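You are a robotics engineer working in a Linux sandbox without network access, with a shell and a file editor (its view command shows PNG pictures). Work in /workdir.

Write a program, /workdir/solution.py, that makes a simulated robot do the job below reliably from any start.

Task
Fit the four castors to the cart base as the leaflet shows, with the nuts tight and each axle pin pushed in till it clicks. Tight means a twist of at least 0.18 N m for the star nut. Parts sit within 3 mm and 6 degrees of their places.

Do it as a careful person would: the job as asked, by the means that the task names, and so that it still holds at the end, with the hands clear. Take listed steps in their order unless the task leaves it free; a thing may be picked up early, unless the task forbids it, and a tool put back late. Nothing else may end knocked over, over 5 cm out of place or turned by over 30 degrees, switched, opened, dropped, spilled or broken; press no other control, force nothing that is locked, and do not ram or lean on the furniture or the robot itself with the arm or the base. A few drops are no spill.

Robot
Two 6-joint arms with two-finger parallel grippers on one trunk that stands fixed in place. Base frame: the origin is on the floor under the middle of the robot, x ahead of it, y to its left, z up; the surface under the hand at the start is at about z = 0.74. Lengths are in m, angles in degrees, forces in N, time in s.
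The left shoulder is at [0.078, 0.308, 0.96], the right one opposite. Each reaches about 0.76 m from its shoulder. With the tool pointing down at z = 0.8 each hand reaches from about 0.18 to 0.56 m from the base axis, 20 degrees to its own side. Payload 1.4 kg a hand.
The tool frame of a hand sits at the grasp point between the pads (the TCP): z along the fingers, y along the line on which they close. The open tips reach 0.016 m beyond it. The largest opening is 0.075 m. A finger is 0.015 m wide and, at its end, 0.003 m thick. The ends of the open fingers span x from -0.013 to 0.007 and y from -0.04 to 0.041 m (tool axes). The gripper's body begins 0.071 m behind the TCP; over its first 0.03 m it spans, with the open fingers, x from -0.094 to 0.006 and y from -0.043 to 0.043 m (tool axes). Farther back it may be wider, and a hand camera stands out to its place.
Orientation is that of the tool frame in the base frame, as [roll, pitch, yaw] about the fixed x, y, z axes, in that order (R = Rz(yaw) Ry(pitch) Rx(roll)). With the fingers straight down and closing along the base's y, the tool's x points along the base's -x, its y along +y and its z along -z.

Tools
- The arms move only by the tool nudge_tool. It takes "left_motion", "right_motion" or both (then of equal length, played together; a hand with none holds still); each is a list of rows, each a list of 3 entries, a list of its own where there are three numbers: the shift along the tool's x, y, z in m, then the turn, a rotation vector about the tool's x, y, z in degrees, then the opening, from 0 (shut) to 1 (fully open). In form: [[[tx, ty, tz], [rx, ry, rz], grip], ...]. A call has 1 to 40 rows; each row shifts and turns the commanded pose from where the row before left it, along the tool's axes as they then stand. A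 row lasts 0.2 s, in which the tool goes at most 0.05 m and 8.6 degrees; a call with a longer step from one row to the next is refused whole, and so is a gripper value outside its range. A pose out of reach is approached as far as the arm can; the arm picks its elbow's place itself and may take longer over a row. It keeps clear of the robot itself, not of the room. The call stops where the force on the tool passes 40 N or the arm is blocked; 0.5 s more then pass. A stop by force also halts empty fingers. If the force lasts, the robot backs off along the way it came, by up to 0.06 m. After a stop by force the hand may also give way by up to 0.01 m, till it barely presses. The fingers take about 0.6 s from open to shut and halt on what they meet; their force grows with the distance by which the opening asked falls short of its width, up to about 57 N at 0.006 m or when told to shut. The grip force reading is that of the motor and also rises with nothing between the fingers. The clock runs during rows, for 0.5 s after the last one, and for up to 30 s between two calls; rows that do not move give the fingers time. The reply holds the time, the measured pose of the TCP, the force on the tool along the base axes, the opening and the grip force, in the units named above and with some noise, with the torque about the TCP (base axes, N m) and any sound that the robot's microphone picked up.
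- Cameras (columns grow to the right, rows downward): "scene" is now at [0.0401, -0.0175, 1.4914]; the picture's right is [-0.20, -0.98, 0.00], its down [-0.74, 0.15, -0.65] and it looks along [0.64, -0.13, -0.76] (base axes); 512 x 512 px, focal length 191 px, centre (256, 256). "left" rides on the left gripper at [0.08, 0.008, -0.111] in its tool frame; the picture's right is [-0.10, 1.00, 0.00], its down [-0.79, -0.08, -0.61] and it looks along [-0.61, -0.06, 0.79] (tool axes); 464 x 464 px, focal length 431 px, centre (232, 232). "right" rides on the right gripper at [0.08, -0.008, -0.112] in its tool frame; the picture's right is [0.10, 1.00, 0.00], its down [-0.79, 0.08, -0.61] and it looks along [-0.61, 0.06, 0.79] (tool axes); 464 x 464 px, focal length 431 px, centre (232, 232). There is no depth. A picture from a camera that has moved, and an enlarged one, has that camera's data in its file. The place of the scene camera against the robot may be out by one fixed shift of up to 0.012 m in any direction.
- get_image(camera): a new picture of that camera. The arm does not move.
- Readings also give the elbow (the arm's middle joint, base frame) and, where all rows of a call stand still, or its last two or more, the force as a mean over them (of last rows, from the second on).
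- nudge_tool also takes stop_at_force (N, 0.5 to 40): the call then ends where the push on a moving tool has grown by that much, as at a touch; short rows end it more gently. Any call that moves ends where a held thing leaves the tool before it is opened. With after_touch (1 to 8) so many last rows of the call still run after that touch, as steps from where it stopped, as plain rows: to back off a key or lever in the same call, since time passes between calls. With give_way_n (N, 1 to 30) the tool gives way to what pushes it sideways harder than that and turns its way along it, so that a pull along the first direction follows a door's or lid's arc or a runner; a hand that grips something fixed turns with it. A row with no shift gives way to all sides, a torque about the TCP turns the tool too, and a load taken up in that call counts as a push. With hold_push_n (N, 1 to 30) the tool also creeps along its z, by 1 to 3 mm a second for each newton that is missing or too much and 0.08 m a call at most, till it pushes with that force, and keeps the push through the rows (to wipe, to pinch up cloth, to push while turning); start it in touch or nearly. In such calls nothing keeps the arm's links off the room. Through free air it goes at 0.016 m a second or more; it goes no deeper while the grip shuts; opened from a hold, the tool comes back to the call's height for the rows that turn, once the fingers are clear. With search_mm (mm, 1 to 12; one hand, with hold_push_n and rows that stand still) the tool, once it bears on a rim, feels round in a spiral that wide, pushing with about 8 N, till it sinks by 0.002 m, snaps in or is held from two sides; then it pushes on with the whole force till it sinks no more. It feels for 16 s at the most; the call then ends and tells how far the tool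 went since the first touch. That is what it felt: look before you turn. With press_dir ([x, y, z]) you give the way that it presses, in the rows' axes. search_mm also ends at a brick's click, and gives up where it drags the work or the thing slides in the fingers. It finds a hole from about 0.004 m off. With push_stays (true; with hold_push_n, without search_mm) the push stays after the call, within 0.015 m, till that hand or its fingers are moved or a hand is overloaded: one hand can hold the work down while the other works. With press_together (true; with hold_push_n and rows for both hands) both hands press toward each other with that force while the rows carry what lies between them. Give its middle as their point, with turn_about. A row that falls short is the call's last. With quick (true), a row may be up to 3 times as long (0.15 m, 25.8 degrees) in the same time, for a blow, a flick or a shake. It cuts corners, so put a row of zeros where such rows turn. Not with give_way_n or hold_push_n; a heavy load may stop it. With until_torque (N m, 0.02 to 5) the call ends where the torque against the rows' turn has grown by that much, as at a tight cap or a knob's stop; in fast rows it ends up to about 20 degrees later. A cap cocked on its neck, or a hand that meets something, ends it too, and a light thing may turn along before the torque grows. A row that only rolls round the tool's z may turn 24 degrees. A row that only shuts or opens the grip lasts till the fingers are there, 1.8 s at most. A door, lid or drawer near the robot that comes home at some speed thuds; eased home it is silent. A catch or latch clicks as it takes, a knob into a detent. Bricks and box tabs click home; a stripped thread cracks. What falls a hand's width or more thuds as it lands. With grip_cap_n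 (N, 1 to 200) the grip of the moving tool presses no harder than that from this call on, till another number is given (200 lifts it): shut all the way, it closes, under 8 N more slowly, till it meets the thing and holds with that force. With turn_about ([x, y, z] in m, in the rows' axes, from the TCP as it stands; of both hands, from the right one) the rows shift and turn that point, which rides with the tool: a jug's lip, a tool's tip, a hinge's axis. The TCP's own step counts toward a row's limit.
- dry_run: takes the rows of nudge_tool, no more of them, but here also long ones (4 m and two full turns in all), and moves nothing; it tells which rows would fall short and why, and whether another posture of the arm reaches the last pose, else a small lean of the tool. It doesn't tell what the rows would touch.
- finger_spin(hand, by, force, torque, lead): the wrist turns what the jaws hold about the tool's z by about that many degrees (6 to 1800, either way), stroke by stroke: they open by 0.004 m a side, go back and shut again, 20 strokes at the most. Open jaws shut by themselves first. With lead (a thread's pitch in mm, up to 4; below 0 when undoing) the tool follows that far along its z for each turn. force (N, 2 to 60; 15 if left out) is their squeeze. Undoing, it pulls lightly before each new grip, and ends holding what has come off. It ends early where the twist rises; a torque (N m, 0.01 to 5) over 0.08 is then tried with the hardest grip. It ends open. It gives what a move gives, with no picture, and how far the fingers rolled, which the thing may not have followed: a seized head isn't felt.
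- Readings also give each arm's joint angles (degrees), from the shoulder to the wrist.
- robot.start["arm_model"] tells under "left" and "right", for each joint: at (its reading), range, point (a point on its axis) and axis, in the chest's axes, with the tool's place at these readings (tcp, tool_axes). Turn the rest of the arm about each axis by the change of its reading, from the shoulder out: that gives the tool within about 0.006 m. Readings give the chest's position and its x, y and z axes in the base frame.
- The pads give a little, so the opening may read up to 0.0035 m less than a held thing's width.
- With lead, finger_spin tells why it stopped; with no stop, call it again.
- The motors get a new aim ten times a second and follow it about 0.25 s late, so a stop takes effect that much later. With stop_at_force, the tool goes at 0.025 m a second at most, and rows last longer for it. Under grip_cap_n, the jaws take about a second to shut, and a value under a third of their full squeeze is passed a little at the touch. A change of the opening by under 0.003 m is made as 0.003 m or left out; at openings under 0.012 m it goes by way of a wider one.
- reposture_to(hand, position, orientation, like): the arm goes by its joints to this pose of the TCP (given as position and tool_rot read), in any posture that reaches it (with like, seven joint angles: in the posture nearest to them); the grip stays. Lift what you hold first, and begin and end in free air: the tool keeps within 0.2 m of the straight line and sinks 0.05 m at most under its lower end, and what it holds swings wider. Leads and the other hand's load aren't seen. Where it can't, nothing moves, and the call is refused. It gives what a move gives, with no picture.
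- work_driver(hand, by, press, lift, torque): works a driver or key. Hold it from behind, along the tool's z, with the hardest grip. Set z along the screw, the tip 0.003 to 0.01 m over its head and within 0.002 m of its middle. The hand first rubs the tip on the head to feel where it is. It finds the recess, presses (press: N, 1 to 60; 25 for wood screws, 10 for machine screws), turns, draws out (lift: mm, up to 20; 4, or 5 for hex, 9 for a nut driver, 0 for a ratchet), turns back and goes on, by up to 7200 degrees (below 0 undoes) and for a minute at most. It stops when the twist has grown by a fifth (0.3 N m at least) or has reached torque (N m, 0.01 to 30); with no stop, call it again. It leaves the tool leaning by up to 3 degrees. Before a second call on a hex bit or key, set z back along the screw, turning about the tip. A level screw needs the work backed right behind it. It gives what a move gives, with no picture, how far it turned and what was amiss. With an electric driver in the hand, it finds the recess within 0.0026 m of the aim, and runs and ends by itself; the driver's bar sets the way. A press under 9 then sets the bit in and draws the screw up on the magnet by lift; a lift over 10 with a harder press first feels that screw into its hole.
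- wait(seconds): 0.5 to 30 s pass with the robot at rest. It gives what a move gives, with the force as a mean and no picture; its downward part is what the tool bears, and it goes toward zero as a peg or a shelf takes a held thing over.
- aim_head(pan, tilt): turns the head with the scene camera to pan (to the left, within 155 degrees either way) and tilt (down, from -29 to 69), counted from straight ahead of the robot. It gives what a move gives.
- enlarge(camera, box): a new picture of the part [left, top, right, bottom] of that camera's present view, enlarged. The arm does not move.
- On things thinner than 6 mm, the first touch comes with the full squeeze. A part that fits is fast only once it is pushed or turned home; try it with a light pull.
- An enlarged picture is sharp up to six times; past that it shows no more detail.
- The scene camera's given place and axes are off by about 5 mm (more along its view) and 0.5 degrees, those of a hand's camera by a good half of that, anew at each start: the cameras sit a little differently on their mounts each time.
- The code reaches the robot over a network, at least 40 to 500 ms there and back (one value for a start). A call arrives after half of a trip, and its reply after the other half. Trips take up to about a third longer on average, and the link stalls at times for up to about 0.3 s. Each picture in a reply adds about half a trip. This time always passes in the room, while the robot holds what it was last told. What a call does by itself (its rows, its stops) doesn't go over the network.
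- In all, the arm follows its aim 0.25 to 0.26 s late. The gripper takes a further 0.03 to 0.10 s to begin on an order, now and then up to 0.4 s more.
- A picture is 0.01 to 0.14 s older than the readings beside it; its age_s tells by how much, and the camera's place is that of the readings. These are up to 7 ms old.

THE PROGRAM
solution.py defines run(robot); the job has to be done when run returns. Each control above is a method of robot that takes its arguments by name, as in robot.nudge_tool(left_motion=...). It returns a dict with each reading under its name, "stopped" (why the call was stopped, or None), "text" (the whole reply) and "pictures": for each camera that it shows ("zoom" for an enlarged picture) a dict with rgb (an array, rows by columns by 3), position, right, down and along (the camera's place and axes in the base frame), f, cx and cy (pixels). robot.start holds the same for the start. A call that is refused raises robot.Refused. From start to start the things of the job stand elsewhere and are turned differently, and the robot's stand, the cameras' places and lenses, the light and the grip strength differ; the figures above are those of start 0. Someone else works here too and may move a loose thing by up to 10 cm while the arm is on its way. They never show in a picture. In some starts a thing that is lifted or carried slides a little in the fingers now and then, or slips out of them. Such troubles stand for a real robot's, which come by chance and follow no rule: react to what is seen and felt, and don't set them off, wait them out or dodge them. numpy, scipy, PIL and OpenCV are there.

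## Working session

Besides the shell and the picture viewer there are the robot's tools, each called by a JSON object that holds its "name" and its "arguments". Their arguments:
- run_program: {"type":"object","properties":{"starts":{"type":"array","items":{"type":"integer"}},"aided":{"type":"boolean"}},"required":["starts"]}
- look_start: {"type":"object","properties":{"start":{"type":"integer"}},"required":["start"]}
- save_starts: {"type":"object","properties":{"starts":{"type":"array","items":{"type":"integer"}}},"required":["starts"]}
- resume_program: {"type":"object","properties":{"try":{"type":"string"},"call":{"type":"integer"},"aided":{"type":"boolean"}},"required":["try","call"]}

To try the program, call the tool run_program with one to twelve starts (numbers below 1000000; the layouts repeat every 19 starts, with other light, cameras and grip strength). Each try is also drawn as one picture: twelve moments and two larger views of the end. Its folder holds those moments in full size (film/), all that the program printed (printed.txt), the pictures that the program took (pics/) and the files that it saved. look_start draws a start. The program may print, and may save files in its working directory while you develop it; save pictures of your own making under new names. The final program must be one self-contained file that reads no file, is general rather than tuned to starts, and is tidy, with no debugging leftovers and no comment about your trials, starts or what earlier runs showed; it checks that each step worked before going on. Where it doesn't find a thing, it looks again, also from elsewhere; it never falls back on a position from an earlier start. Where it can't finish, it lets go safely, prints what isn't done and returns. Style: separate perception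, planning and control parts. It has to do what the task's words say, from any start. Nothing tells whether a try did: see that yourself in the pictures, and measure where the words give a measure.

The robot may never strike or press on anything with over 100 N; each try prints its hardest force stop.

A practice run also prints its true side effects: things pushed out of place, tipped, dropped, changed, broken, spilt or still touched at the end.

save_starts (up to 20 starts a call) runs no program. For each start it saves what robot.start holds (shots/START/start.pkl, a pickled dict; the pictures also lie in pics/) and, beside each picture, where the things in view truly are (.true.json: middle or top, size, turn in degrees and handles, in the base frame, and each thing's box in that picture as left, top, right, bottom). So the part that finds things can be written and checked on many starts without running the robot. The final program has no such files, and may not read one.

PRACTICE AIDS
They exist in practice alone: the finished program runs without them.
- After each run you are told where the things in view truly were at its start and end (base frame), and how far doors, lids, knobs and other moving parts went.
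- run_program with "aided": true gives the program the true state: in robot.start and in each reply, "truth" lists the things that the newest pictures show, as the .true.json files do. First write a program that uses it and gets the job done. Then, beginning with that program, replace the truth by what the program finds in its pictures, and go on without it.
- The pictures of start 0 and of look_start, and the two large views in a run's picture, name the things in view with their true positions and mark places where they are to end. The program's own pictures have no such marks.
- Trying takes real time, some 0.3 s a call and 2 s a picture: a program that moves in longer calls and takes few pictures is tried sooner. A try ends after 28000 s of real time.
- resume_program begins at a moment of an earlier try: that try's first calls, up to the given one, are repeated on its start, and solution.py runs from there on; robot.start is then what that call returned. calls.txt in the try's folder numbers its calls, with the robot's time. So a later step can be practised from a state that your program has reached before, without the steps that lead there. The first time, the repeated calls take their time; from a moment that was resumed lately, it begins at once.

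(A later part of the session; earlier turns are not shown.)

```bash
cd /workdir && cat src/p5_plan.py
```

```text
# ---------------------------------------------------------------- planning: room for the hand

def hand_points():
    """Points on the gripper in the tool's axes, and the side with which each moves as the fingers open."""
    points = []
    for z in (16, 14, 10, 6, 0, -7, -15, -24, -31, -38, -48, -71):
        front, back, inner, outer = (np.interp(-z, -FINGER[:, 0], column) for column in FINGER[:, 1:].T)
        for x in np.linspace(back, front, int((front - back) / (7 if z > -20 else 16)) + 2):
            points += [(x, side * y, z, side) for side in (1, -1) for y in (inner, outer)]
    body = np.r_[block((-94, -44, 6), (-45, 0, 45), (-71, -101)), block((-80, -10), (-35, 35), (-135, -170)),
                 block((20, 35, 50, 65), (-8, 8), (-113,))]
    points = np.r_[points, np.c_[body, np.zeros(len(body))]]
    return points[:, :3] * MM, points[:, 3]


HAND_POINTS, HAND_SIDES = hand_points()
CAMERA_POINTS = block((-12, 0, 12), (-12, 12), (-24, -12, 0)) * MM   # the housing, in the camera's axes


class Terrain:
    """The height of whatever stands on the table."""
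    CELL, ORIGIN, SIZE = 1.5 * MM, np.array([.1, -.8]), (560, 1070)

    def __init__(self, world, without=()):
        board = world.board.T
        self.heights, self.grown = np.full(self.SIZE, board[2, 3] - BOARD_THICK, np.float32), {}
        x, y = (self.ORIGIN[k] + self.CELL * np.arange(self.SIZE[k]) - board[k, 3] for k in (0, 1))
        self.heights[np.ix_(x > LEAFLET_X, np.abs(y) < LEAFLET_HALF)] += .3
        self.heights[:, np.abs(y) > WALL] += .3
        for thing in world.standing() + world.holders:
            for solid in thing.shape.solids if thing not in without else []:
                self.add(solid, thing.T)

    def cells(self, P):
        return np.clip(np.rint((P[..., :2] - self.ORIGIN) / self.CELL).astype(int), 0, np.array(self.SIZE) - 1)

    def add(self, solid, T):
        cells = self.cells(apply(T, solid.corners))
        (i, j), (k, m) = cells.min(0), cells.max(0) + 1
        x, y = np.meshgrid(self.ORIGIN[0] + self.CELL * np.arange(i, k), self.ORIGIN[1] + self.CELL * np.arange(j, m), indexing="ij")
        top, bottom = np.full(x.shape, np.inf), np.full(x.shape, -np.inf)
        for a, b, c, d in solid.planes @ inv(T):
            z = -(a * x + b * y + d - .4 * self.CELL * np.hypot(a, b)) / (c if abs(c) > 1e-6 else 1e-6)
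            top, bottom = (np.minimum(top, z), bottom) if c > -1e-6 else (top, np.maximum(bottom, z))
        patch = self.heights[i:k, j:m]
        patch[:] = np.where(top > bottom, np.maximum(patch, top), patch)

    def headroom(self, poses, points, margin):
        """For each pose, the least height of the points over anything within the margin beside them."""
        reach = int(round(margin / self.CELL))
        if reach not in self.grown:
            self.grown[reach] = cv2.dilate(self.heights, cv2.getStructuringElement(cv2.MORPH_ELLIPSE, (2 * reach + 1,) * 2))
        P = apply(poses, points)
        cells = self.cells(P)
        return (P[..., 2] - self.grown[reach][cells[..., 0], cells[..., 1]]).min(-1)


# ---------------------------------------------------------------- planning: grips

UP = np.array([0, 0, 1.])


class Grip:
    """A way to hold a part: the tool's pose in the part's axes, with the width held and a cost."""

    def __init__(self, centre, across, reach, tilt, width, cost=0., leans=(), spare=16):
        y, centre = np.array(across, float), np.array(centre) * MM
        R = np.c_[np.cross(UP, y), y, -UP]
        outline = np.r_[FINGER[5::-1, [1, 0]], FINGER[:6, [2, 0]]] * MM
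        side, depth = (outline @ turn("y", -tilt * DEG)[::2, ::2].T).T
        tip, level = depth.argmax(), depth.max() - reach * MM
        middle = (np.interp(level, depth[:tip + 1], side[:tip + 1]) + np.interp(-level, -depth[tip:], side[tip:])) / 2
        self.T = pose(R @ turn("y", -tilt * DEG), centre - R @ (middle, 0, level))
        self.width, self.cost, self.tilt, self.key = width * MM, cost, tilt, (width, tilt // 12)
        self.opening, self.gaps = min(width + spare, 74) * MM, (width + np.array([-4.5, 2 if width > 20 else .5])) * MM
        self.leant = [(np.eye(4), 0.)] + [(shift(*centre) @ pose(exp_rot(R[:, 0] * lean * side * DEG)) @ shift(*-centre), .5 + lean / 8)
                                          for lean in leans for side in (1, -1)]

    def holds(self, gap):
        return self.gaps[0] < gap < self.gaps[1]

    def closed(self, gap):
        """This grip once the fingers have halted at the gap."""
        grip = copy(self)
        grip.gaps = max(gap - 4.5 * MM, gap / 2), np.inf
        return grip

    def as_held(self, part):
        """This grip as it has turned out, with the part where it is seen in the fingers."""
        grip = copy(self)
        grip.T, grip.cost = inv(part.local), 0.
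        return grip


GRIPS = dict(
    pad=[Grip((x, 0, 5), (0, 1, 0), 3.5, tilt, 50, abs(tilt - 10) / 30 + abs(x) / 60)
         for x in (0, -20, 20) for tilt in (-10, 0, 10, 20, 30, 40)],
    fork=[Grip((x, 0, 16), (0, -1, 0), 7, tilt, 28.2, abs(tilt) / 30, (8, 14, 20) if tilt <= 0 else (), 19)
          for x, tilt in ((9.5, -20), (9, -10), (6.5, 0), (4, 10))]
    + [Grip((25, -1.6, 35), (0, side, 0), 8, tilt, 31.4, 1.5 + abs(tilt - 15) / 30, (8, 14, 20))
       for side in (1, -1) for tilt in (0, 15, 30)],
    nut=[Grip((0, 0, 11), (0, 1, 0), 6.5, tilt, 26.5, abs(tilt) / 25, (8, 15)) for tilt in (-30, -15, 0, 15, 25, 35, 42, 50)],
    wheel=[Grip((0, 0, 0), (1, 0, 0), 9, tilt, 53.8, abs(tilt - 15) / 30) for tilt in (-45, -15, 0, 15, 25, 35, 45)],
    pin=[Grip((-7.3, 0, 0), (0, side, 0), 3.7, tilt, 14, abs(tilt - 10) / 30)
         for side in (1, -1) for tilt in (-40, -15, 0, 10, 20, 30, 40, 50)])
PINCHES = dict(   # where a part can be pinched however it lies: place, axis, width and the opening to come with
    pad=[((0, 0, 4), 1, 50, 70), ((0, 0, 4), 2, 8, 36)],
    fork=[((25, -1.6, 35), 1, 31.4, 54), ((-30, 0, 2), 1, 36, 54), ((-30, 0, 2), 2, 3.8, 30)],
    nut=[((0, 0, 11), 1, 26.5, 42), ((0, 0, 8), 2, 16, 42)],
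    wheel=[((0, 0, 0), 0, 53.8, 74), ((0, 0, 0), 1, 20, 60)],
    pin=[((-7, 0, 0), 1, 14, 32)])
PIN_PROUD, NUT_PROUD = 10 * MM, 6.4 * MM   # pins and nuts are let go this far from home, then squeezed in or run down
GATES = dict(   # how far from where it is let go a part first meets what it goes onto
    pad=STUD_TOP * MM - BASE_TOP, fork=(STUD_TOP - PAD_THICK) * MM - BASE_TOP, wheel=36 * MM,
    nut=(STUD_TOP - PAD_THICK - PLATE_THICK) * MM - BASE_TOP - NUT_PROUD, pin=PIN_SHAFT * MM - PIN_PROUD)
RUN_UP = 26 * MM                           # the joints' friction settles over this much of a straight approach
NUT_TURNS = [Grip((0, 0, 11), (0, 1, 0), 3.5, tilt, 26.5, abs(tilt - 15) / 15) for tilt in (0, 8, 15, 22, 30)]
SQUEEZES = [Grip(AXLE + (0, (CHEEK + PIN_HEAD + PIN_PROUD / MM - CATCH) / 2, 0), (0, side, 0), 7, tilt, 57, abs(tilt - 10) / 30)
            for side in (1, -1) for tilt in (-15, 0, 10, 20, 30, 40)]
PEG_GRIPS = {(x, y): [Grip((x * PEG[0], y * PEG[1], PEG_TOP - 5), (y, 0, 0), 4.5, tilt, 5.8, abs(tilt - 20) / 30)
                      for tilt in (10, 20, 30)] for x in (1, -1) for y in (1, -1)}


def way_out(T):
    """The direction nearest to straight up in which open fingers leave what lies between them."""
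    up = UP - T[..., 2, 1, None] * T[..., :3, 1]
    return up / np.linalg.norm(up, axis=-1, keepdims=True)


def backed(T, distance, direction=None):
    return pose(T[..., :3, :3], T[..., :3, 3] + distance * (way_out(T) if direction is None else np.asarray(direction)))


def way_in(site):
    """The direction from which a part comes to its site."""
    return -site.T[:3, 0] if site.kind == "pin" else UP


def release_pose(site):
    return backed(site.T, dict(pin=PIN_PROUD, nut=NUT_PROUD).get(site.kind, 0), way_in(site))


# ---------------------------------------------------------------- planning: which hand takes a part where

class Pick:
    """How a part is taken up: the hand, the grip, and the tool's pose in the part's axes before and after it closes."""

    def __init__(self, hand, grip, before, after):
        self.hand, self.grip, self.before, self.after = hand, grip, before, after


class Drop:
    """Where a held part goes next, with the tool's pose in its axes there; final if that is its site."""

    def __init__(self, goal, tool, final=False):
        self.goal, self.tool, self.final = goal, tool, final

    def tool_pose(self, part, place):
        """The tool's pose at which the held part is at a place, as near to the planned pose as may be."""
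        return nearest_like(part.kind, place, place @ self.tool @ part.local) @ inv(part.local)


class Planner:
    CARRY = 6.   # the cost of one more carry

    def __init__(self, world):
        self.world, self.failures = world, Counter()

    def cloud(self, hand, gap):
        """Points on a hand and its camera, in the tool's axes."""
        return np.r_[HAND_POINTS + np.outer(HAND_SIDES, (0, gap / 2, 0)), apply(self.world.cameras[hand].local, CAMERA_POINTS)]

    def strain(self, hand, poses, rise=.03):
        """How awkward tool poses are for an arm, there and a little higher; infinite if out of reach."""
        tool, total = self.world.tools[hand], 0
        for height, share in ((0, 1.), (rise, .5)):
            q = tool.chain.inverse(backed(poses, height, UP)) - tool.offset
            slack = tool.chain.slack(q) / DEG
            total = total + np.where(slack > 3 * share, share * (np.maximum(14 - slack, 0) / 8) ** 2, np.inf)
        return total + (np.maximum(50 * DEG - q[..., 2], 0) / (30 * DEG)) ** 2 + (q[..., 4] / (45 * DEG)) ** 2

    def rate(self, hand, poses, gap, terrain):
        """The cost of having the tool at each of the poses, with the fingers open by the gap."""
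        cost = np.full(poses.shape[:-2], np.inf)
        steep = (poses[..., 2, 2] < -.45) & (np.abs(poses[..., 2, 1]) < .8)
        cost[steep] = self.strain(hand, poses[steep]) + 2 * poses[steep][:, 2, 1] ** 2
        cloud = self.cloud(hand, gap)
        for margin, penalty in ((1.5 * MM, np.inf), (4.5 * MM, 1.5), (9 * MM, .5)):
            left = np.isfinite(cost)
            cost[left] += np.where(terrain.headroom(poses[left], cloud, margin) > .7 * MM, 0, penalty)
        return cost

    def options(self, kind, grips, hands, places, terrain, extra=lambda *_: 0):
        """For each hand, grip and pose of the part: the least cost, and the tool's pose in the part's axes."""
        likes = likenesses(kind, 72 if len(places) == 1 else 24)
        costs = np.zeros((len(hands), len(grips), len(places)))
        tools = np.zeros(costs.shape + (4, 4))
        for (h, hand), (g, grip) in product(enumerate(hands), enumerate(grips)):
            poses = np.array(places)[:, None] @ likes @ grip.T
            cost = self.rate(hand, poses, grip.opening, terrain) + extra(hand, grip, poses)
            costs[h, g], tools[h, g] = cost.min(1) + grip.cost / 2, likes[cost.argmin(1)] @ grip.T
        return costs, tools

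    def arrivals(self, site, grips, hands, terrain):
        def extra(hand, grip, poses):
            if site.kind == "pin":
                return self.rate(hand, backed(poses, GATES["pin"] + RUN_UP, way_in(site)), grip.width, terrain) / 3
            return np.where(poses[..., 2, 2] < -.8, 0, self.CARRY)

        return self.options(site.kind, grips, hands, [release_pose(site)], terrain, extra)

    def free_places(self, part, axes, terrain):
        """Poses with the given axes in which a part can be put down, on the base or on the board."""
        world = self.world
        spots = [apply(world.base.T, (x, y, 0)) for x, y in ((0, 0), (-.04, 0), (.04, 0), (0, .05), (0, -.05), (0, .1), (0, -.1))]
        spots += world.grid((-.13, -.07, 0), (-.39, -.35, .26, .36))
        places = np.concatenate([world.lying(part.kind, axes, spot) for spot in spots])
        places = places[np.ptp(world.support(apply(places, part.shape.corners[::2])), axis=1) < MM]
        return places[terrain.headroom(places, part.shape.rows[::3, :3], 12 * MM) > -1.5 * MM]

    def onward(self, stops, site, terrain):
        """The cost of getting a part from each of the stopovers to a site."""
        between = self.options(site.kind, GRIPS[site.kind], HANDS, stops, terrain)[0]
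        end = self.arrivals(site, GRIPS[site.kind], HANDS, terrain)[0]
        to_go = np.full(len(stops), np.inf)
        for _ in range(3):
            rest = np.minimum(end, (between + to_go).min(2, keepdims=True))
            to_go = self.CARRY + (between + rest).min((0, 1))
        return to_go

    def carries(self, part, site, grips, hands, terrain, so_far=0., direct=True):
        """For each hand, grip and place to leave a part, its site first: the cost to the site, the tool's pose; and the places."""
        places = [release_pose(site)]
        costs, tools = self.arrivals(site, grips, hands, terrain)
        costs = costs + so_far + (0 if direct else np.inf)
        if costs.min() > self.CARRY:
            period = dict(nut=15, pad=180, wheel=180).get(part.kind, 360)
            stops = list(self.free_places(part, turn("z", np.arange(0, period, 15) * DEG), terrain))
            if stops:
                here, there = self.options(part.kind, grips, hands, stops, terrain)
                costs = np.concatenate([costs, so_far + here + self.onward(stops, site, terrain)], 2)
                places, tools = places + stops, np.concatenate([tools, there], 2)
        return costs, tools, places

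    def pick(self, part, site, without=()):
        """How to take up a part for the cheapest way to a site; None if there is none."""
        terrain, grips, likes = Terrain(self.world, [part, *without]), GRIPS[part.kind], likenesses(part.kind, 72)
        costs, picks = np.zeros((len(HANDS), len(grips), 1)), {}
        for (h, hand), (g, grip) in product(enumerate(HANDS), enumerate(grips)):
            tools = np.array([likes @ lean @ grip.T for lean, _ in grip.leant])
            cost = self.rate(hand, part.T @ tools, grip.opening, terrain) + [[extra] for _, extra in grip.leant]
            at = np.unravel_index(cost.argmin(), cost.shape)
            costs[h, g] = cost[at] + grip.cost / 2 + self.failures[part, grip.key]
            picks[h, g] = Pick(hand, grip, tools[at], likes[at[1]] @ grip.T)
        if costs.min() < 2 * self.CARRY:
            total = self.carries(part, site, grips, HANDS, terrain, costs)[0]
            if np.isfinite(total.min()):
                h, g, n = np.unravel_index(total.argmin(), total.shape)
                DEBUG("pick", part.kind, part.middle, site.corner, "start %.1f total %.1f" % (costs[h, g, 0], total.min()), HANDS[h], "grip", g, grips[g].tilt, n)
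                return picks[h, g]

    def grab(self, part, without=()):
        """How to take up a part anyhow, so that it can be laid down better; None if it is out of reach."""
        terrain, best = Terrain(self.world, without), (np.inf, None)
        spins = pose(turn("z", np.arange(72) * 5 * DEG))
        for (centre, axis, width, opening), tilt, reach, short in product(PINCHES[part.kind], range(-30, 55, 6), (4, 6.5), (0, 4)):
            grip = Grip((-short, 0, 0), (0, 1, 0), reach, tilt, width, 0, (7, 14), opening - width)
            about, axes = shift(*apply(part.T, np.array(centre) * MM)), (part.T @ likenesses(part.kind, 72))[:, :3, axis]
            poses = np.array([about @ spins @ lean @ grip.T for lean, _ in grip.leant])
            along = poses[..., :3, 1] @ axes.T
            askew = np.arccos(np.abs(along).max(-1).clip(max=1)) / DEG
            for hand in HANDS:
                cost = np.full(askew.shape, np.inf)
                cost[askew < 32] = self.rate(hand, poses[askew < 32], grip.opening, terrain)
                cost += (askew / 12) ** 2 + abs(tilt - 10) / 15 + short / 4 + (6.5 - reach) / 3 + self.failures[part, grip.key]
                at = np.unravel_index(cost.argmin(), cost.shape)
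                if cost[at] < best[0]:
                    k = np.abs(along[at]).argmax()
                    squared = about @ pose(exp_rot(np.cross(axes[k] * np.sign(along[at][k]), poses[at][:3, 1]))) @ inv(about) @ part.T
                    grip.gaps = np.array([.6 * width, opening - 6]) * MM
                    best = cost[at], Pick(hand, grip, inv(part.T) @ poses[at], inv(squared) @ poses[at]), askew[at], at[0], reach, short
        DEBUG("grab", part.kind, part.middle, "%.1f" % best[0], best[1] and (best[1].hand, best[1].grip.tilt, best[1].grip.width), np.array(best[2:]))
        return best[1]

    def drop(self, part, site, hand, grip, direct):
        """The next place of a held part on its cheapest way to a site; None if there is none."""
        costs, tools, places = self.carries(part, site, [grip.as_held(part)], [hand], Terrain(self.world), direct=direct)
        n = costs.argmin()
        DEBUG("drop", part.kind, "%.1f" % costs.min(), n, places[n][:2, 3])
        return Drop(places[n], tools[0, 0, n], n == 0) if np.isfinite(costs.min()) else None

    def unload(self, part, hand, grip):
        """A free place for a held part, in a pose in which it stays put and is as near upright as may be."""
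        terrain, likes = Terrain(self.world), likenesses(part.kind, 72)[:, :3, :3]
        tools = hanging(np.arange(0, 360, 30)[:, None] * DEG, np.arange(-48, 55, 6) * DEG).reshape(-1, 3, 3)
        places = self.free_places(part, tools @ part.local[:3, :3], terrain)
        stable = [R for R, _, _ in ALL_RESTS[part.kind] if part.kind != "wheel" or R[2, 1] in (0, 1)]
        off = [np.arccos((places[:, 2, :3] @ (R @ likes)[:, 2].T).max(1).clip(-1, 1)) / DEG for R in stable]
        cost = self.rate(hand, places @ inv(part.local), grip.opening, terrain) + np.min(off, 0) / 4 + off[0] / 30
        if not np.isfinite(cost).any():
            raise Trouble("there is no place to put the %s down" % part.kind)
        DEBUG("unload %.1f" % cost.min(), places[cost.argmin()][:3, 3], np.array(off)[:, cost.argmin()])
        return Drop(places[cost.argmin()], inv(part.local))

    def blocker(self, part):
        """How to take up a loose neighbour without which a part could be taken: the neighbour and the pick, or None."""
        loose = [p for p in self.world.loose() if p is not part and np.linalg.norm(p.middle - part.middle) < .22]
        loose.sort(key=lambda p: np.linalg.norm(p.middle - part.middle))
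        for group in [g for count in (1, 2) for g in combinations(loose[:4], count)] + [loose]:
            if self.grab(part, group):
                return next(((p, pick) for p in sorted(group, key=lambda p: p.middle[0]) for pick in [self.grab(p)] if pick), None)

    def arc(self, site):
        """The hand and grip that turn a nut best, and the nut's first and last heading in a clockwise stroke."""
        terrain, best = Terrain(self.world, [site.part]), (np.inf,)
        angles = -np.arange(72) * 10 * DEG
        for hand, grip in product(HANDS, NUT_TURNS):
            poses = site.T @ pose(turn("z", angles)) @ grip.T
            cost = np.maximum(*(self.rate(hand, backed(poses, up, UP), grip.opening, terrain) for up in (-2 * MM, NUT_PROUD)))
            for first, steps in product(range(36), range(4, 19)):
                run = cost[first:first + steps + 3]
                total = 54 / steps + run.mean() + run.max() / 2 + grip.cost
                best = (total, hand, grip, angles[first], angles[first + steps]) if total < best[0] else best
        if not np.isfinite(best[0]):
            raise Trouble("no hand can turn the nut")
        DEBUG("arc %.1f" % best[0], best[1], best[2].tilt, np.array(best[3:]) / DEG)
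        return best[1:]

    def choose(self, frame, grips, hands=HANDS):
        """The best of the hands, and the best of the grips on a thing."""
        terrain, local = Terrain(self.world), np.array([grip.T for grip in grips])
        costs = np.array([self.rate(hand, frame.T @ local, grips[0].opening, terrain) + [grip.cost for grip in grips] for hand in hands])
        if not np.isfinite(costs.min()):
            raise Trouble("no hand reaches the %s" % frame.kind)
        h, g = np.unravel_index(costs.argmin(), costs.shape)
        return hands[h], grips[g]

    def base_handles(self):
        """A grip for each hand on the near peg at its side of the base."""
        base = self.world.base
        places = {corner: apply(base.T, np.r_[PEG * corner, 0] * MM) for corner in PEG_GRIPS}
        return dict(self.choose(base, PEG_GRIPS[min(places, key=lambda c: places[c][0] - side * places[c][1])], [hand])
                    for hand, side in zip(HANDS, (1, -1)))

    def sweep(self, part, gap):
        """How to rake a part nearer with the open fingertips: the hand, their pose behind it, and the way they go."""
        world, best = self.world, (np.inf,)
        terrain, others = Terrain(world), Terrain(world, [part])
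        middle = np.r_[part.middle[:2], max(world.support(part.middle), world.board.T[2, 3]) + 2 * MM]
        outline = part.shape.rows[::3, :3]
        for hand in HANDS:
            radial = heading(middle - world.tools[hand].chain.root)
            for aside in np.arange(-30, 31, 10) * DEG:
                outward = turn("z", radial + aside)[:, 0]
                free = others.headroom(backed(part.T, -np.arange(1, 16)[:, None] * .01, outward), outline, 3 * MM) > -2 * MM
                length = .01 * np.argmin(np.r_[free, False])
                tilts = np.arange(10, 53, 3)[:, None] * DEG
                R = hanging(radial + aside, tilts)
                beyond = np.arange(0, .08, .003)[:, None]
                poses = pose(R, middle + beyond * outward - R @ (FINGER[0, [1, 3, 0]] * MM))
                cost = self.rate(hand, poses, gap, terrain) + 3 * tilts + 20 * beyond[:, 0] + 2 * abs(aside) - 40 * min(length, .1)
                at = np.unravel_index(cost.argmin(), cost.shape)
                if length > .015 and cost[at] < best[0]:
                    best = cost[at], hand, poses[at], -outward * (length + .004)
        if not np.isfinite(best[0]):
            return None
        return best[1:]

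    def vantage(self, point, part=None, distances=(.18, .22, .26, .3, .34, .38)):
        """A hand, and a pose for it from which its camera has a clear view of a point or of a part there."""
        world, terrain, choices = self.world, Terrain(self.world), []
        for hand, aside, tilt in product(HANDS, (0, -25, 25, -50, 50), (-15, 0, 15, 28)):
            mount = world.cameras[hand].local
            R = hanging(heading(point - world.tools[hand].chain.root) + aside * DEG, tilt * DEG)
            sight = R @ mount[:3, :3] @ (0, -.2, 1)
            poses = pose(R, point - np.outer(distances, sight) - R @ mount[:3, 3])
            cost = self.rate(hand, backed(poses, -.02, UP), .07, terrain) + 20 * np.array(distances) + abs(aside) / 50 + abs(tilt) / 30
            choices.append((cost.min(), hand, poses[cost.argmin()]))
        choices = [c for c in sorted(choices, key=lambda c: c[0])[:10] if np.isfinite(c[0])]
        if not choices:
            raise Trouble("no hand can look there")
        return min(choices, key=lambda c: c[0] - (8 * world.share_in_sight(*c[1:], part) if part else 0))[1:]

    def base_cost(self, T):
        """How hard the worst stud of a base at T is to reach with an upright tool, through a quarter turn."""
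        studs = apply(T, block((STUD[0], -STUD[0]), (STUD[1], -STUD[1]), (STUD_TOP,)) * MM)
        poses = pose(hanging(np.arange(-180, 180, 15) * DEG)[None], studs[:, None])
        return np.min([np.sort(self.strain(hand, poses, .02), 1)[:, 2] for hand in HANDS], 0).clip(max=50).max()

    def base_goal(self):
        """A pose for the base from which the hands reach all four corners, with its near studs over the board."""
        world, base = self.world, self.world.base
        terrain = Terrain(world, [base] + [p for p in world.parts if p.parent is not world.board])
        now = inv(world.board.T) @ base.T
        rim, best = base.shape.rows[base.shape.rows[:, 2] < 2 * MM, :3], []
        for x in np.arange(STUD[0] * MM - BOARD_HALF[0] + .002, now[0, 3] + .02, .01):
            for y in now[1, 3] + np.arange(-.06, .061, .01):
                T = nearest_like("base", world.board.T @ shift(x, y), base.T)
                if terrain.headroom(T, rim, 14 * MM) > -2 * MM:
                    best.append((self.base_cost(T) + 15 * abs(y - now[1, 3]) + 5 * abs(x - now[0, 3]), T))
        return min(best, key=lambda b: b[0])[1] if best else base.T

    def way(self, hand, goal, gap, clear=.018):
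        """Tool poses from where a hand is to the goal, passing over everything with what it holds."""
        tool, held = self.world.tools[hand], self.world.held(hand)
        cloud = np.r_[self.cloud(hand, gap), apply(held.local, held.shape.rows[::2, :3])] if held else self.cloud(hand, gap)
        poses = tool.chain.between(tool.T, goal, np.linspace(0, 1, 41))
        needed = poses[:, 2, 3] + clear - np.maximum(Terrain(self.world).headroom(poses, cloud, .012), -.1)
        along = np.r_[0, np.cumsum(np.linalg.norm(np.diff(poses[:, :2, 3], axis=0), axis=1) + .002)]
        poses[:, 2, 3] = np.maximum(poses[:, 2, 3], (needed - .5 * np.abs(along - along[:, None])).max(1))
        return poses
```

```bash
cd /workdir && cat src/p6_arm.py; cat dev/main.py dev/dbg.py dev/rec.py build.sh
```

```text
# ---------------------------------------------------------------- control: one arm

def drive(motions, **options):
    """Plays the rows of one arm, or of both together; tells whether all of them ran."""
    robot, count = next((arm.robot, len(rows)) for arm, rows in motions.items())
    for first in range(0, count, 40):
        reply = robot.nudge_tool(**{arm.hand + "_motion": rows[first:first + 40] for arm, rows in motions.items()}, **options)
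        stopped = reply["stopped"] or "now the measured" in reply["text"] or "out of reach" in reply["text"]
        for arm in motions:
            arm.note(reply)
            arm.aim = arm.read if stopped else arm.aim
        HEARD(reply)
        if stopped:
            return False
    return True


class Arm:
    """Moves a tool to true poses, making up for the joints' offsets and friction."""
    FULL_GAP = .075
    STRIDE, TWIST = .035, 7.5 * DEG   # the most that one row moves

    def __init__(self, robot, hand, tool):
        self.robot, self.hand, self.tool, self.chain = robot, hand, tool, tool.chain
        self.note(robot.start)
        self.aim, self.opening = self.read, min(self.gap, self.FULL_GAP)
        self.grip, self.parked = None, False

    def note(self, reply):
        self.read, self.gap = read_pose(reply, self.hand), reply[self.hand + "_finger_gap"]
        self.twist, self.text = reply[self.hand + "_wrist_torque"][2], reply["text"]
        self.tool.q = self.chain.inverse(self.read)

    def joints(self, T):
        """The readings at which the tool is truly at T, or as near as the joints allow."""
        low = self.chain.LOW + np.array([1, 1, 8, 1, 1, 1]) * DEG
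        return np.clip(self.chain.inverse(T) - self.tool.offset, low, self.chain.HIGH - DEG)

    def rows(self, poses, openings=None):
        self.parked, rows = False, []
        for T, opening in zip(poses, [self.opening] * len(poses) if openings is None else openings):
            step = inv(self.aim) @ T
            rows.append([step[:3, 3].tolist(), (log_rot(step[:3, :3]) / DEG).tolist(), float(opening / self.FULL_GAP)])
            self.aim, self.opening = T, opening
        return rows

    def play(self, poses, openings=None, **options):
        """Commands a pose for each row; tells whether all rows ran."""
        return drive({self: self.rows(poses, openings)}, **options)

    def paced(self, start, joints, stride):
        """Evenly timed poses along a path of joint angles."""
        joints = np.r_[start[None], np.reshape(joints, (-1, 6))]
        poses = self.chain.forward(joints)
        steps = np.array([difference(a, b) for a, b in zip(poses[1:], poses)])
        time = np.r_[0, np.cumsum(np.maximum(np.linalg.norm(steps[:, :3], axis=1) / stride,
                                             np.linalg.norm(steps[:, 3:], axis=1) / self.TWIST) + 1e-9)]
        ticks = np.linspace(0, time[-1], int(time[-1]) + 2)[1:]
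        return list(self.chain.forward(np.array([np.interp(ticks, time, column) for column in joints.T]).T))

    def follow(self, *stretches, stride=STRIDE, **options):
        """Goes along each run of true poses in turn, pausing for a row between them."""
        rows, at = [], self.chain.inverse(self.aim)
        for poses in stretches:
            joints = self.joints(poses)
            rows += rows[-1:] + self.paced(at, joints, stride)
            at = joints[-1]
        return self.play(rows, **options)

    def slide(self, T, stride=STRIDE):
        """Goes straight to a pose near by."""
        return self.follow(line(self.tool.T, T), stride=stride)

    def set_gap(self, gap, rows=4):
        return self.play([self.aim] * rows, [min(gap, self.FULL_GAP)] * rows)

    def nudge(self, change):
        """Changes the commanded joint angles by a little."""
        aim = self.chain.inverse(self.aim)
        return self.play(self.paced(aim, aim + change, .008))

    def short_of(self, goal, direction):
        return (self.tool.T[:3, 3] - goal[:3, 3]) @ direction

    def home_in(self, goal):
        for _ in range(4):
            if np.linalg.norm(difference(self.tool.T, goal) / spread(2, 3)) > 1:
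                self.nudge(.8 * (self.joints(goal) - self.tool.q))

    def swing(self, poses, pause=0, **options):
        """Goes along true poses, the first of which is where the tool is meant to be now, keeping the command's lead."""
        joints, aim = self.joints(poses), self.chain.inverse(self.aim)
        rows = self.paced(aim, joints[1:] + aim - joints[0], self.STRIDE)
        return self.play(rows + rows[-1:] * pause, **options)

    def glide(self, goal, direction, start, end, step=4 * MM, lag=5 * MM):
        """Closes in on a goal along a line, from one distance to another, in short steps that each correct the last.

        Every joint keeps moving one way, so its friction stays the same. It ends early where the tool is
        held back by the lag. Gives the distance that is left."""
        distances = np.linspace(start, end, max(1, round(abs(start - end) / step)) + 1)
        wanted = self.joints(backed(goal, distances[:, None], direction))
        stuck, held_back = np.zeros(6), max(0, self.short_of(goal, direction) - start)
        for k in range(1, len(distances)):
            before = self.tool.q
            error, ahead = wanted[k - 1] - before, wanted[k] - wanted[k - 1]
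            still = np.abs(ahead) < .08 * DEG
            ran = self.nudge(ahead + np.where(still, .7, max(.35, .8 / k)) * error + stuck * still * np.sign(error) * .08 * DEG)
            error = wanted[k] - self.tool.q
            stuck = (np.abs(self.tool.q - before) < .07 * DEG) & (np.abs(error) > .08 * DEG)
            left = self.short_of(goal, direction)
            DEBUG("  glide %.1f left %.1f" % (distances[k] / MM, left / MM), difference(self.tool.T, backed(goal, left, direction)) / spread(1, 1))
            if not ran or left - distances[k] > lag + held_back:
                break
        return self.short_of(goal, direction)

    def feed(self, goal, direction, lag, enough, feel=()):
        """Feeds a held part on to a goal, with the command about the lag ahead of it at the most.

        Where the part is held back it is steered to each of the sideways offsets in turn; with none it is not steered
        at all. Ends with the push taken off."""
        across = np.linalg.svd(direction[None])[2][1:]
        asked, offsets, aside = self.short_of(goal, direction), iter(feel), np.zeros(2)
        for _ in range(len(feel) + 30):
            left = self.short_of(goal, direction)
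            step = np.clip(min(asked, left + 2 * MM) - (left - lag), 0, 3 * MM)
            if left < enough and (left - asked > lag / 2 or left < -2 * MM):
                break
            held_back = step < MM
            aside, lag = (next(offsets, None), lag + .4 * MM) if held_back else (.7 * aside, lag)
            if aside is None:
                break
            level = backed(shift(*aside @ across) @ goal, left, direction)
            here, ahead = self.joints(np.array([level, backed(level, -step, direction)]))
            asked = min(asked, left + 2 * MM) - step
            if not self.nudge(bool(feel) * (.9 if held_back else .4) * (here - self.tool.q) + ahead - here):
                return
            DEBUG("  feed %.1f left %.1f" % (asked / MM, self.short_of(goal, direction) / MM), aside / MM, difference(self.tool.T, backed(goal, self.short_of(goal, direction), direction)) / spread(1, 1))
        here, back = self.joints(np.array([self.tool.T, backed(self.tool.T, self.short_of(goal, direction) - asked, direction)]))
        self.nudge(back - here)
import traceback
TARGET=[];FAR=globals().get('FAR')
if FAR:
    pick0=Planner.pick
    Planner.pick=lambda s,part,site: pick0(s,part,site) if not TARGET or part is TARGET[0] else None
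def WANTED(job,site):
    ok=site.kind in KINDS and (SITES is None or (int(site.T[0,3]>job.world.base.T[0,3]),int(site.T[1,3]>job.world.base.T[1,3])) in SITES)
    if ok and FAR:
        c=[p for p in job.world.loose() if p.kind==site.kind]
        TARGET[:]=[max(c,key=lambda p:p.T[0,3])] if c and site.kind in FAR else []
        if TARGET: job.chosen=TARGET[0]
    if ok: DEBUG('=====',site.kind,site.corner,site.T[:2,3]);CHECKPOINT(job)
    return ok
def CHECKPOINT(job):
    r=job.world.robot;job.world.robot=None
    for a in job.arms.values(): a.robot=None
    try: open('state_%04d.pkl'%r.n,'wb').write(dumps(job))
    except Exception as e: DEBUG('nocheck',e)
    job.world.robot=r
    for a in job.arms.values(): a.robot=r
import io,types
class PK(pickle.Pickler):
    def persistent_id(s,o):
        if isinstance(o,type) and globals().get(o.__name__) is o and o.__module__==Job.__module__: return ('c',o.__name__)
        if isinstance(o,Shape):
            for k,v in SHAPES.items():
                if v is o: return ('s',k)
            return ('f',int(np.sign(o.centre[1])))
class UP_(pickle.Unpickler):
    def persistent_load(s,p): return globals()[p[1]] if p[0]=='c' else SHAPES[p[1]] if p[0]=='s' else finger_shape(p[1])
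def dumps(o):
    if o.world.wide is not None: o.world.wide.maps={};o.world.wide.rgb=None;o.world.wide.slopes=None
    o.world.preview.rgb=None
    f=io.BytesIO();PK(f).dump(o);return f.getvalue()
def restore(path,robot):
    job=UP_(open(path,'rb')).load();job.world.robot=robot
    for a in job.arms.values(): a.robot=robot
    return job
def SUMMARY(job):
    return ' '.join(k+':'+''.join('+' if s.done else '-' for s in job.order(k)) for k in STEPS)
def run(robot):
    robot=Rec(robot);LOG[:]=[open('log.txt','w'),robot];fails=[]
    try:
        if STATE:
            robot.n=int(STATE[-8:-4]);job=restore(STATE,robot)
        else:
            job=Job(robot);job.persist(job.bring_base,tries=6)
        dead=set()
        for kind in STEPS:
            todo=[s for s in job.order(kind) if not s.done and s.corner not in dead]
            for site in todo:
                if not WANTED(job,site): continue
                try: job.persist(job.advance,site)
                except Trouble as t:
                    DEBUG('FAILED',t);fails.append('%s@%d %s'%(kind,robot.n,t))
                    if kind in('pad','fork','wheel'): dead.add(site.corner)
                    if any(job.world.held(h) for h in HANDS) or len(fails)>3: raise
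            if todo and kind in KINDS: job.survey()
        CHECKPOINT(job)
        for a in job.arms.values(): job.park(a)
    except Exception:
        DEBUG(traceback.format_exc());print(traceback.format_exc()[-200:])
    print(SUMMARY(job),fails,robot.n,'calls %.0f s'%(time.time()-robot.t0))


# ---- development only
import os
LOG=[None]
def DEBUG(*a):
    if LOG[0] is None: print(*a)
    else: print('[%d]'%LOG[1].n,*a,file=LOG[0],flush=True)
def SHOW(W,view,scores,blockers,focus):
    DEBUG('look',' '.join('%s%s:%.2f'%(t.kind,'*'*(t is focus),s) for t,s in scores.items()))
    if LOG[0] is None: return
    found=Fit(view,[b for b in blockers if b.kind not in('cradle','rest') and not b.lost],blockers).edges()
    im=cv2.resize(np.clip(view.rgb*1.4,0,255).astype(np.uint8),None,fx=1.5,fy=1.5,interpolation=cv2.INTER_CUBIC)[:560]
    for t,e in found.items():
        for u,v in (e[:,3:5]*1.5).astype(int): im[max(0,v-1):v+1,max(0,u-1):u+1]=(255,0,255) if t is focus or t.parent in W.tools.values() else (0,255,255)
    os.makedirs('fits',exist_ok=True);cv2.imwrite('fits/%04d.jpg'%LOG[1].n,im[...,::-1],[1,88])

def HEARD(r):
    t=[l for l in r['text'].split('\n') if not l.startswith(('time:','left_','right_','chest','head pan','left joints','right joints','stops so far'))]
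    if t or r['stopped']: DEBUG('HEARD',r['stopped'],t)

TRUTH={}
TNAMES=dict(base='cart base',pad='bumper pad',fork='castor fork',wheel='castor wheel',pin='axle pin',nut='star nut')
def TRUE(part,site):
    "true middle of the part from the true middle of what carries its site, less the believed one (base axes, mm)"
    tr=TRUTH.get('t')
    if not tr: return ''
    def err(t):
        c=[x for x in tr if x['name']==TNAMES[t.kind]]
        if not c: return np.full(3,np.nan)
        e=[np.array(x['centre'])-t.middle for x in c];return min(e,key=np.linalg.norm)
    return 'true-belief %s'%np.round((err(part)-err(site.parent))/MM,1)


# ---- development only
import pickle, time, sys
np.set_printoptions(precision=2, suppress=True, linewidth=200)
CAP=[2100,6000]
class Rec:
    def __init__(s, robot):
        s._r = robot; s.start = robot.start; s.Refused = robot.Refused
        s.f = open('calls.pkl', 'wb'); s.n = 0; s.t0 = time.time()
        s._put('start', {}, robot.start)
    def _put(s, name, kw, r):
        r = dict(r)
        if r.get('pictures'):
            r['pictures'] = {k: dict(v, rgb=cv2.imencode('.png', np.ascontiguousarray(v['rgb']))[1].tobytes()) for k, v in r['pictures'].items()}
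        pickle.dump((name, kw, r, time.time() - s.t0), s.f); s.f.flush()
    def __getattr__(s, name):
        fn = getattr(s._r, name)
        def call(**kw):
            if s.n > CAP[0] or time.time() - s.t0 > CAP[1]: raise SystemError('cap')
            r = fn(**kw); s.n += 1; TRUTH['t'] = r.get('truth') or TRUTH.get('t'); s._put(name, kw, r); return r
        return call
#!/bin/bash
# build.sh KINDS SITES STATE
cd /workdir; cat src/p*.py dev/rec.py dev/dbg.py > solution.py
echo "KINDS=${1:-STEPS}; SITES=${2:-None}; STATE=${3:-None}; FAR=${4:-None}" >> solution.py; cat dev/main.py >> solution.py; python3 -m py_compile solution.py
```

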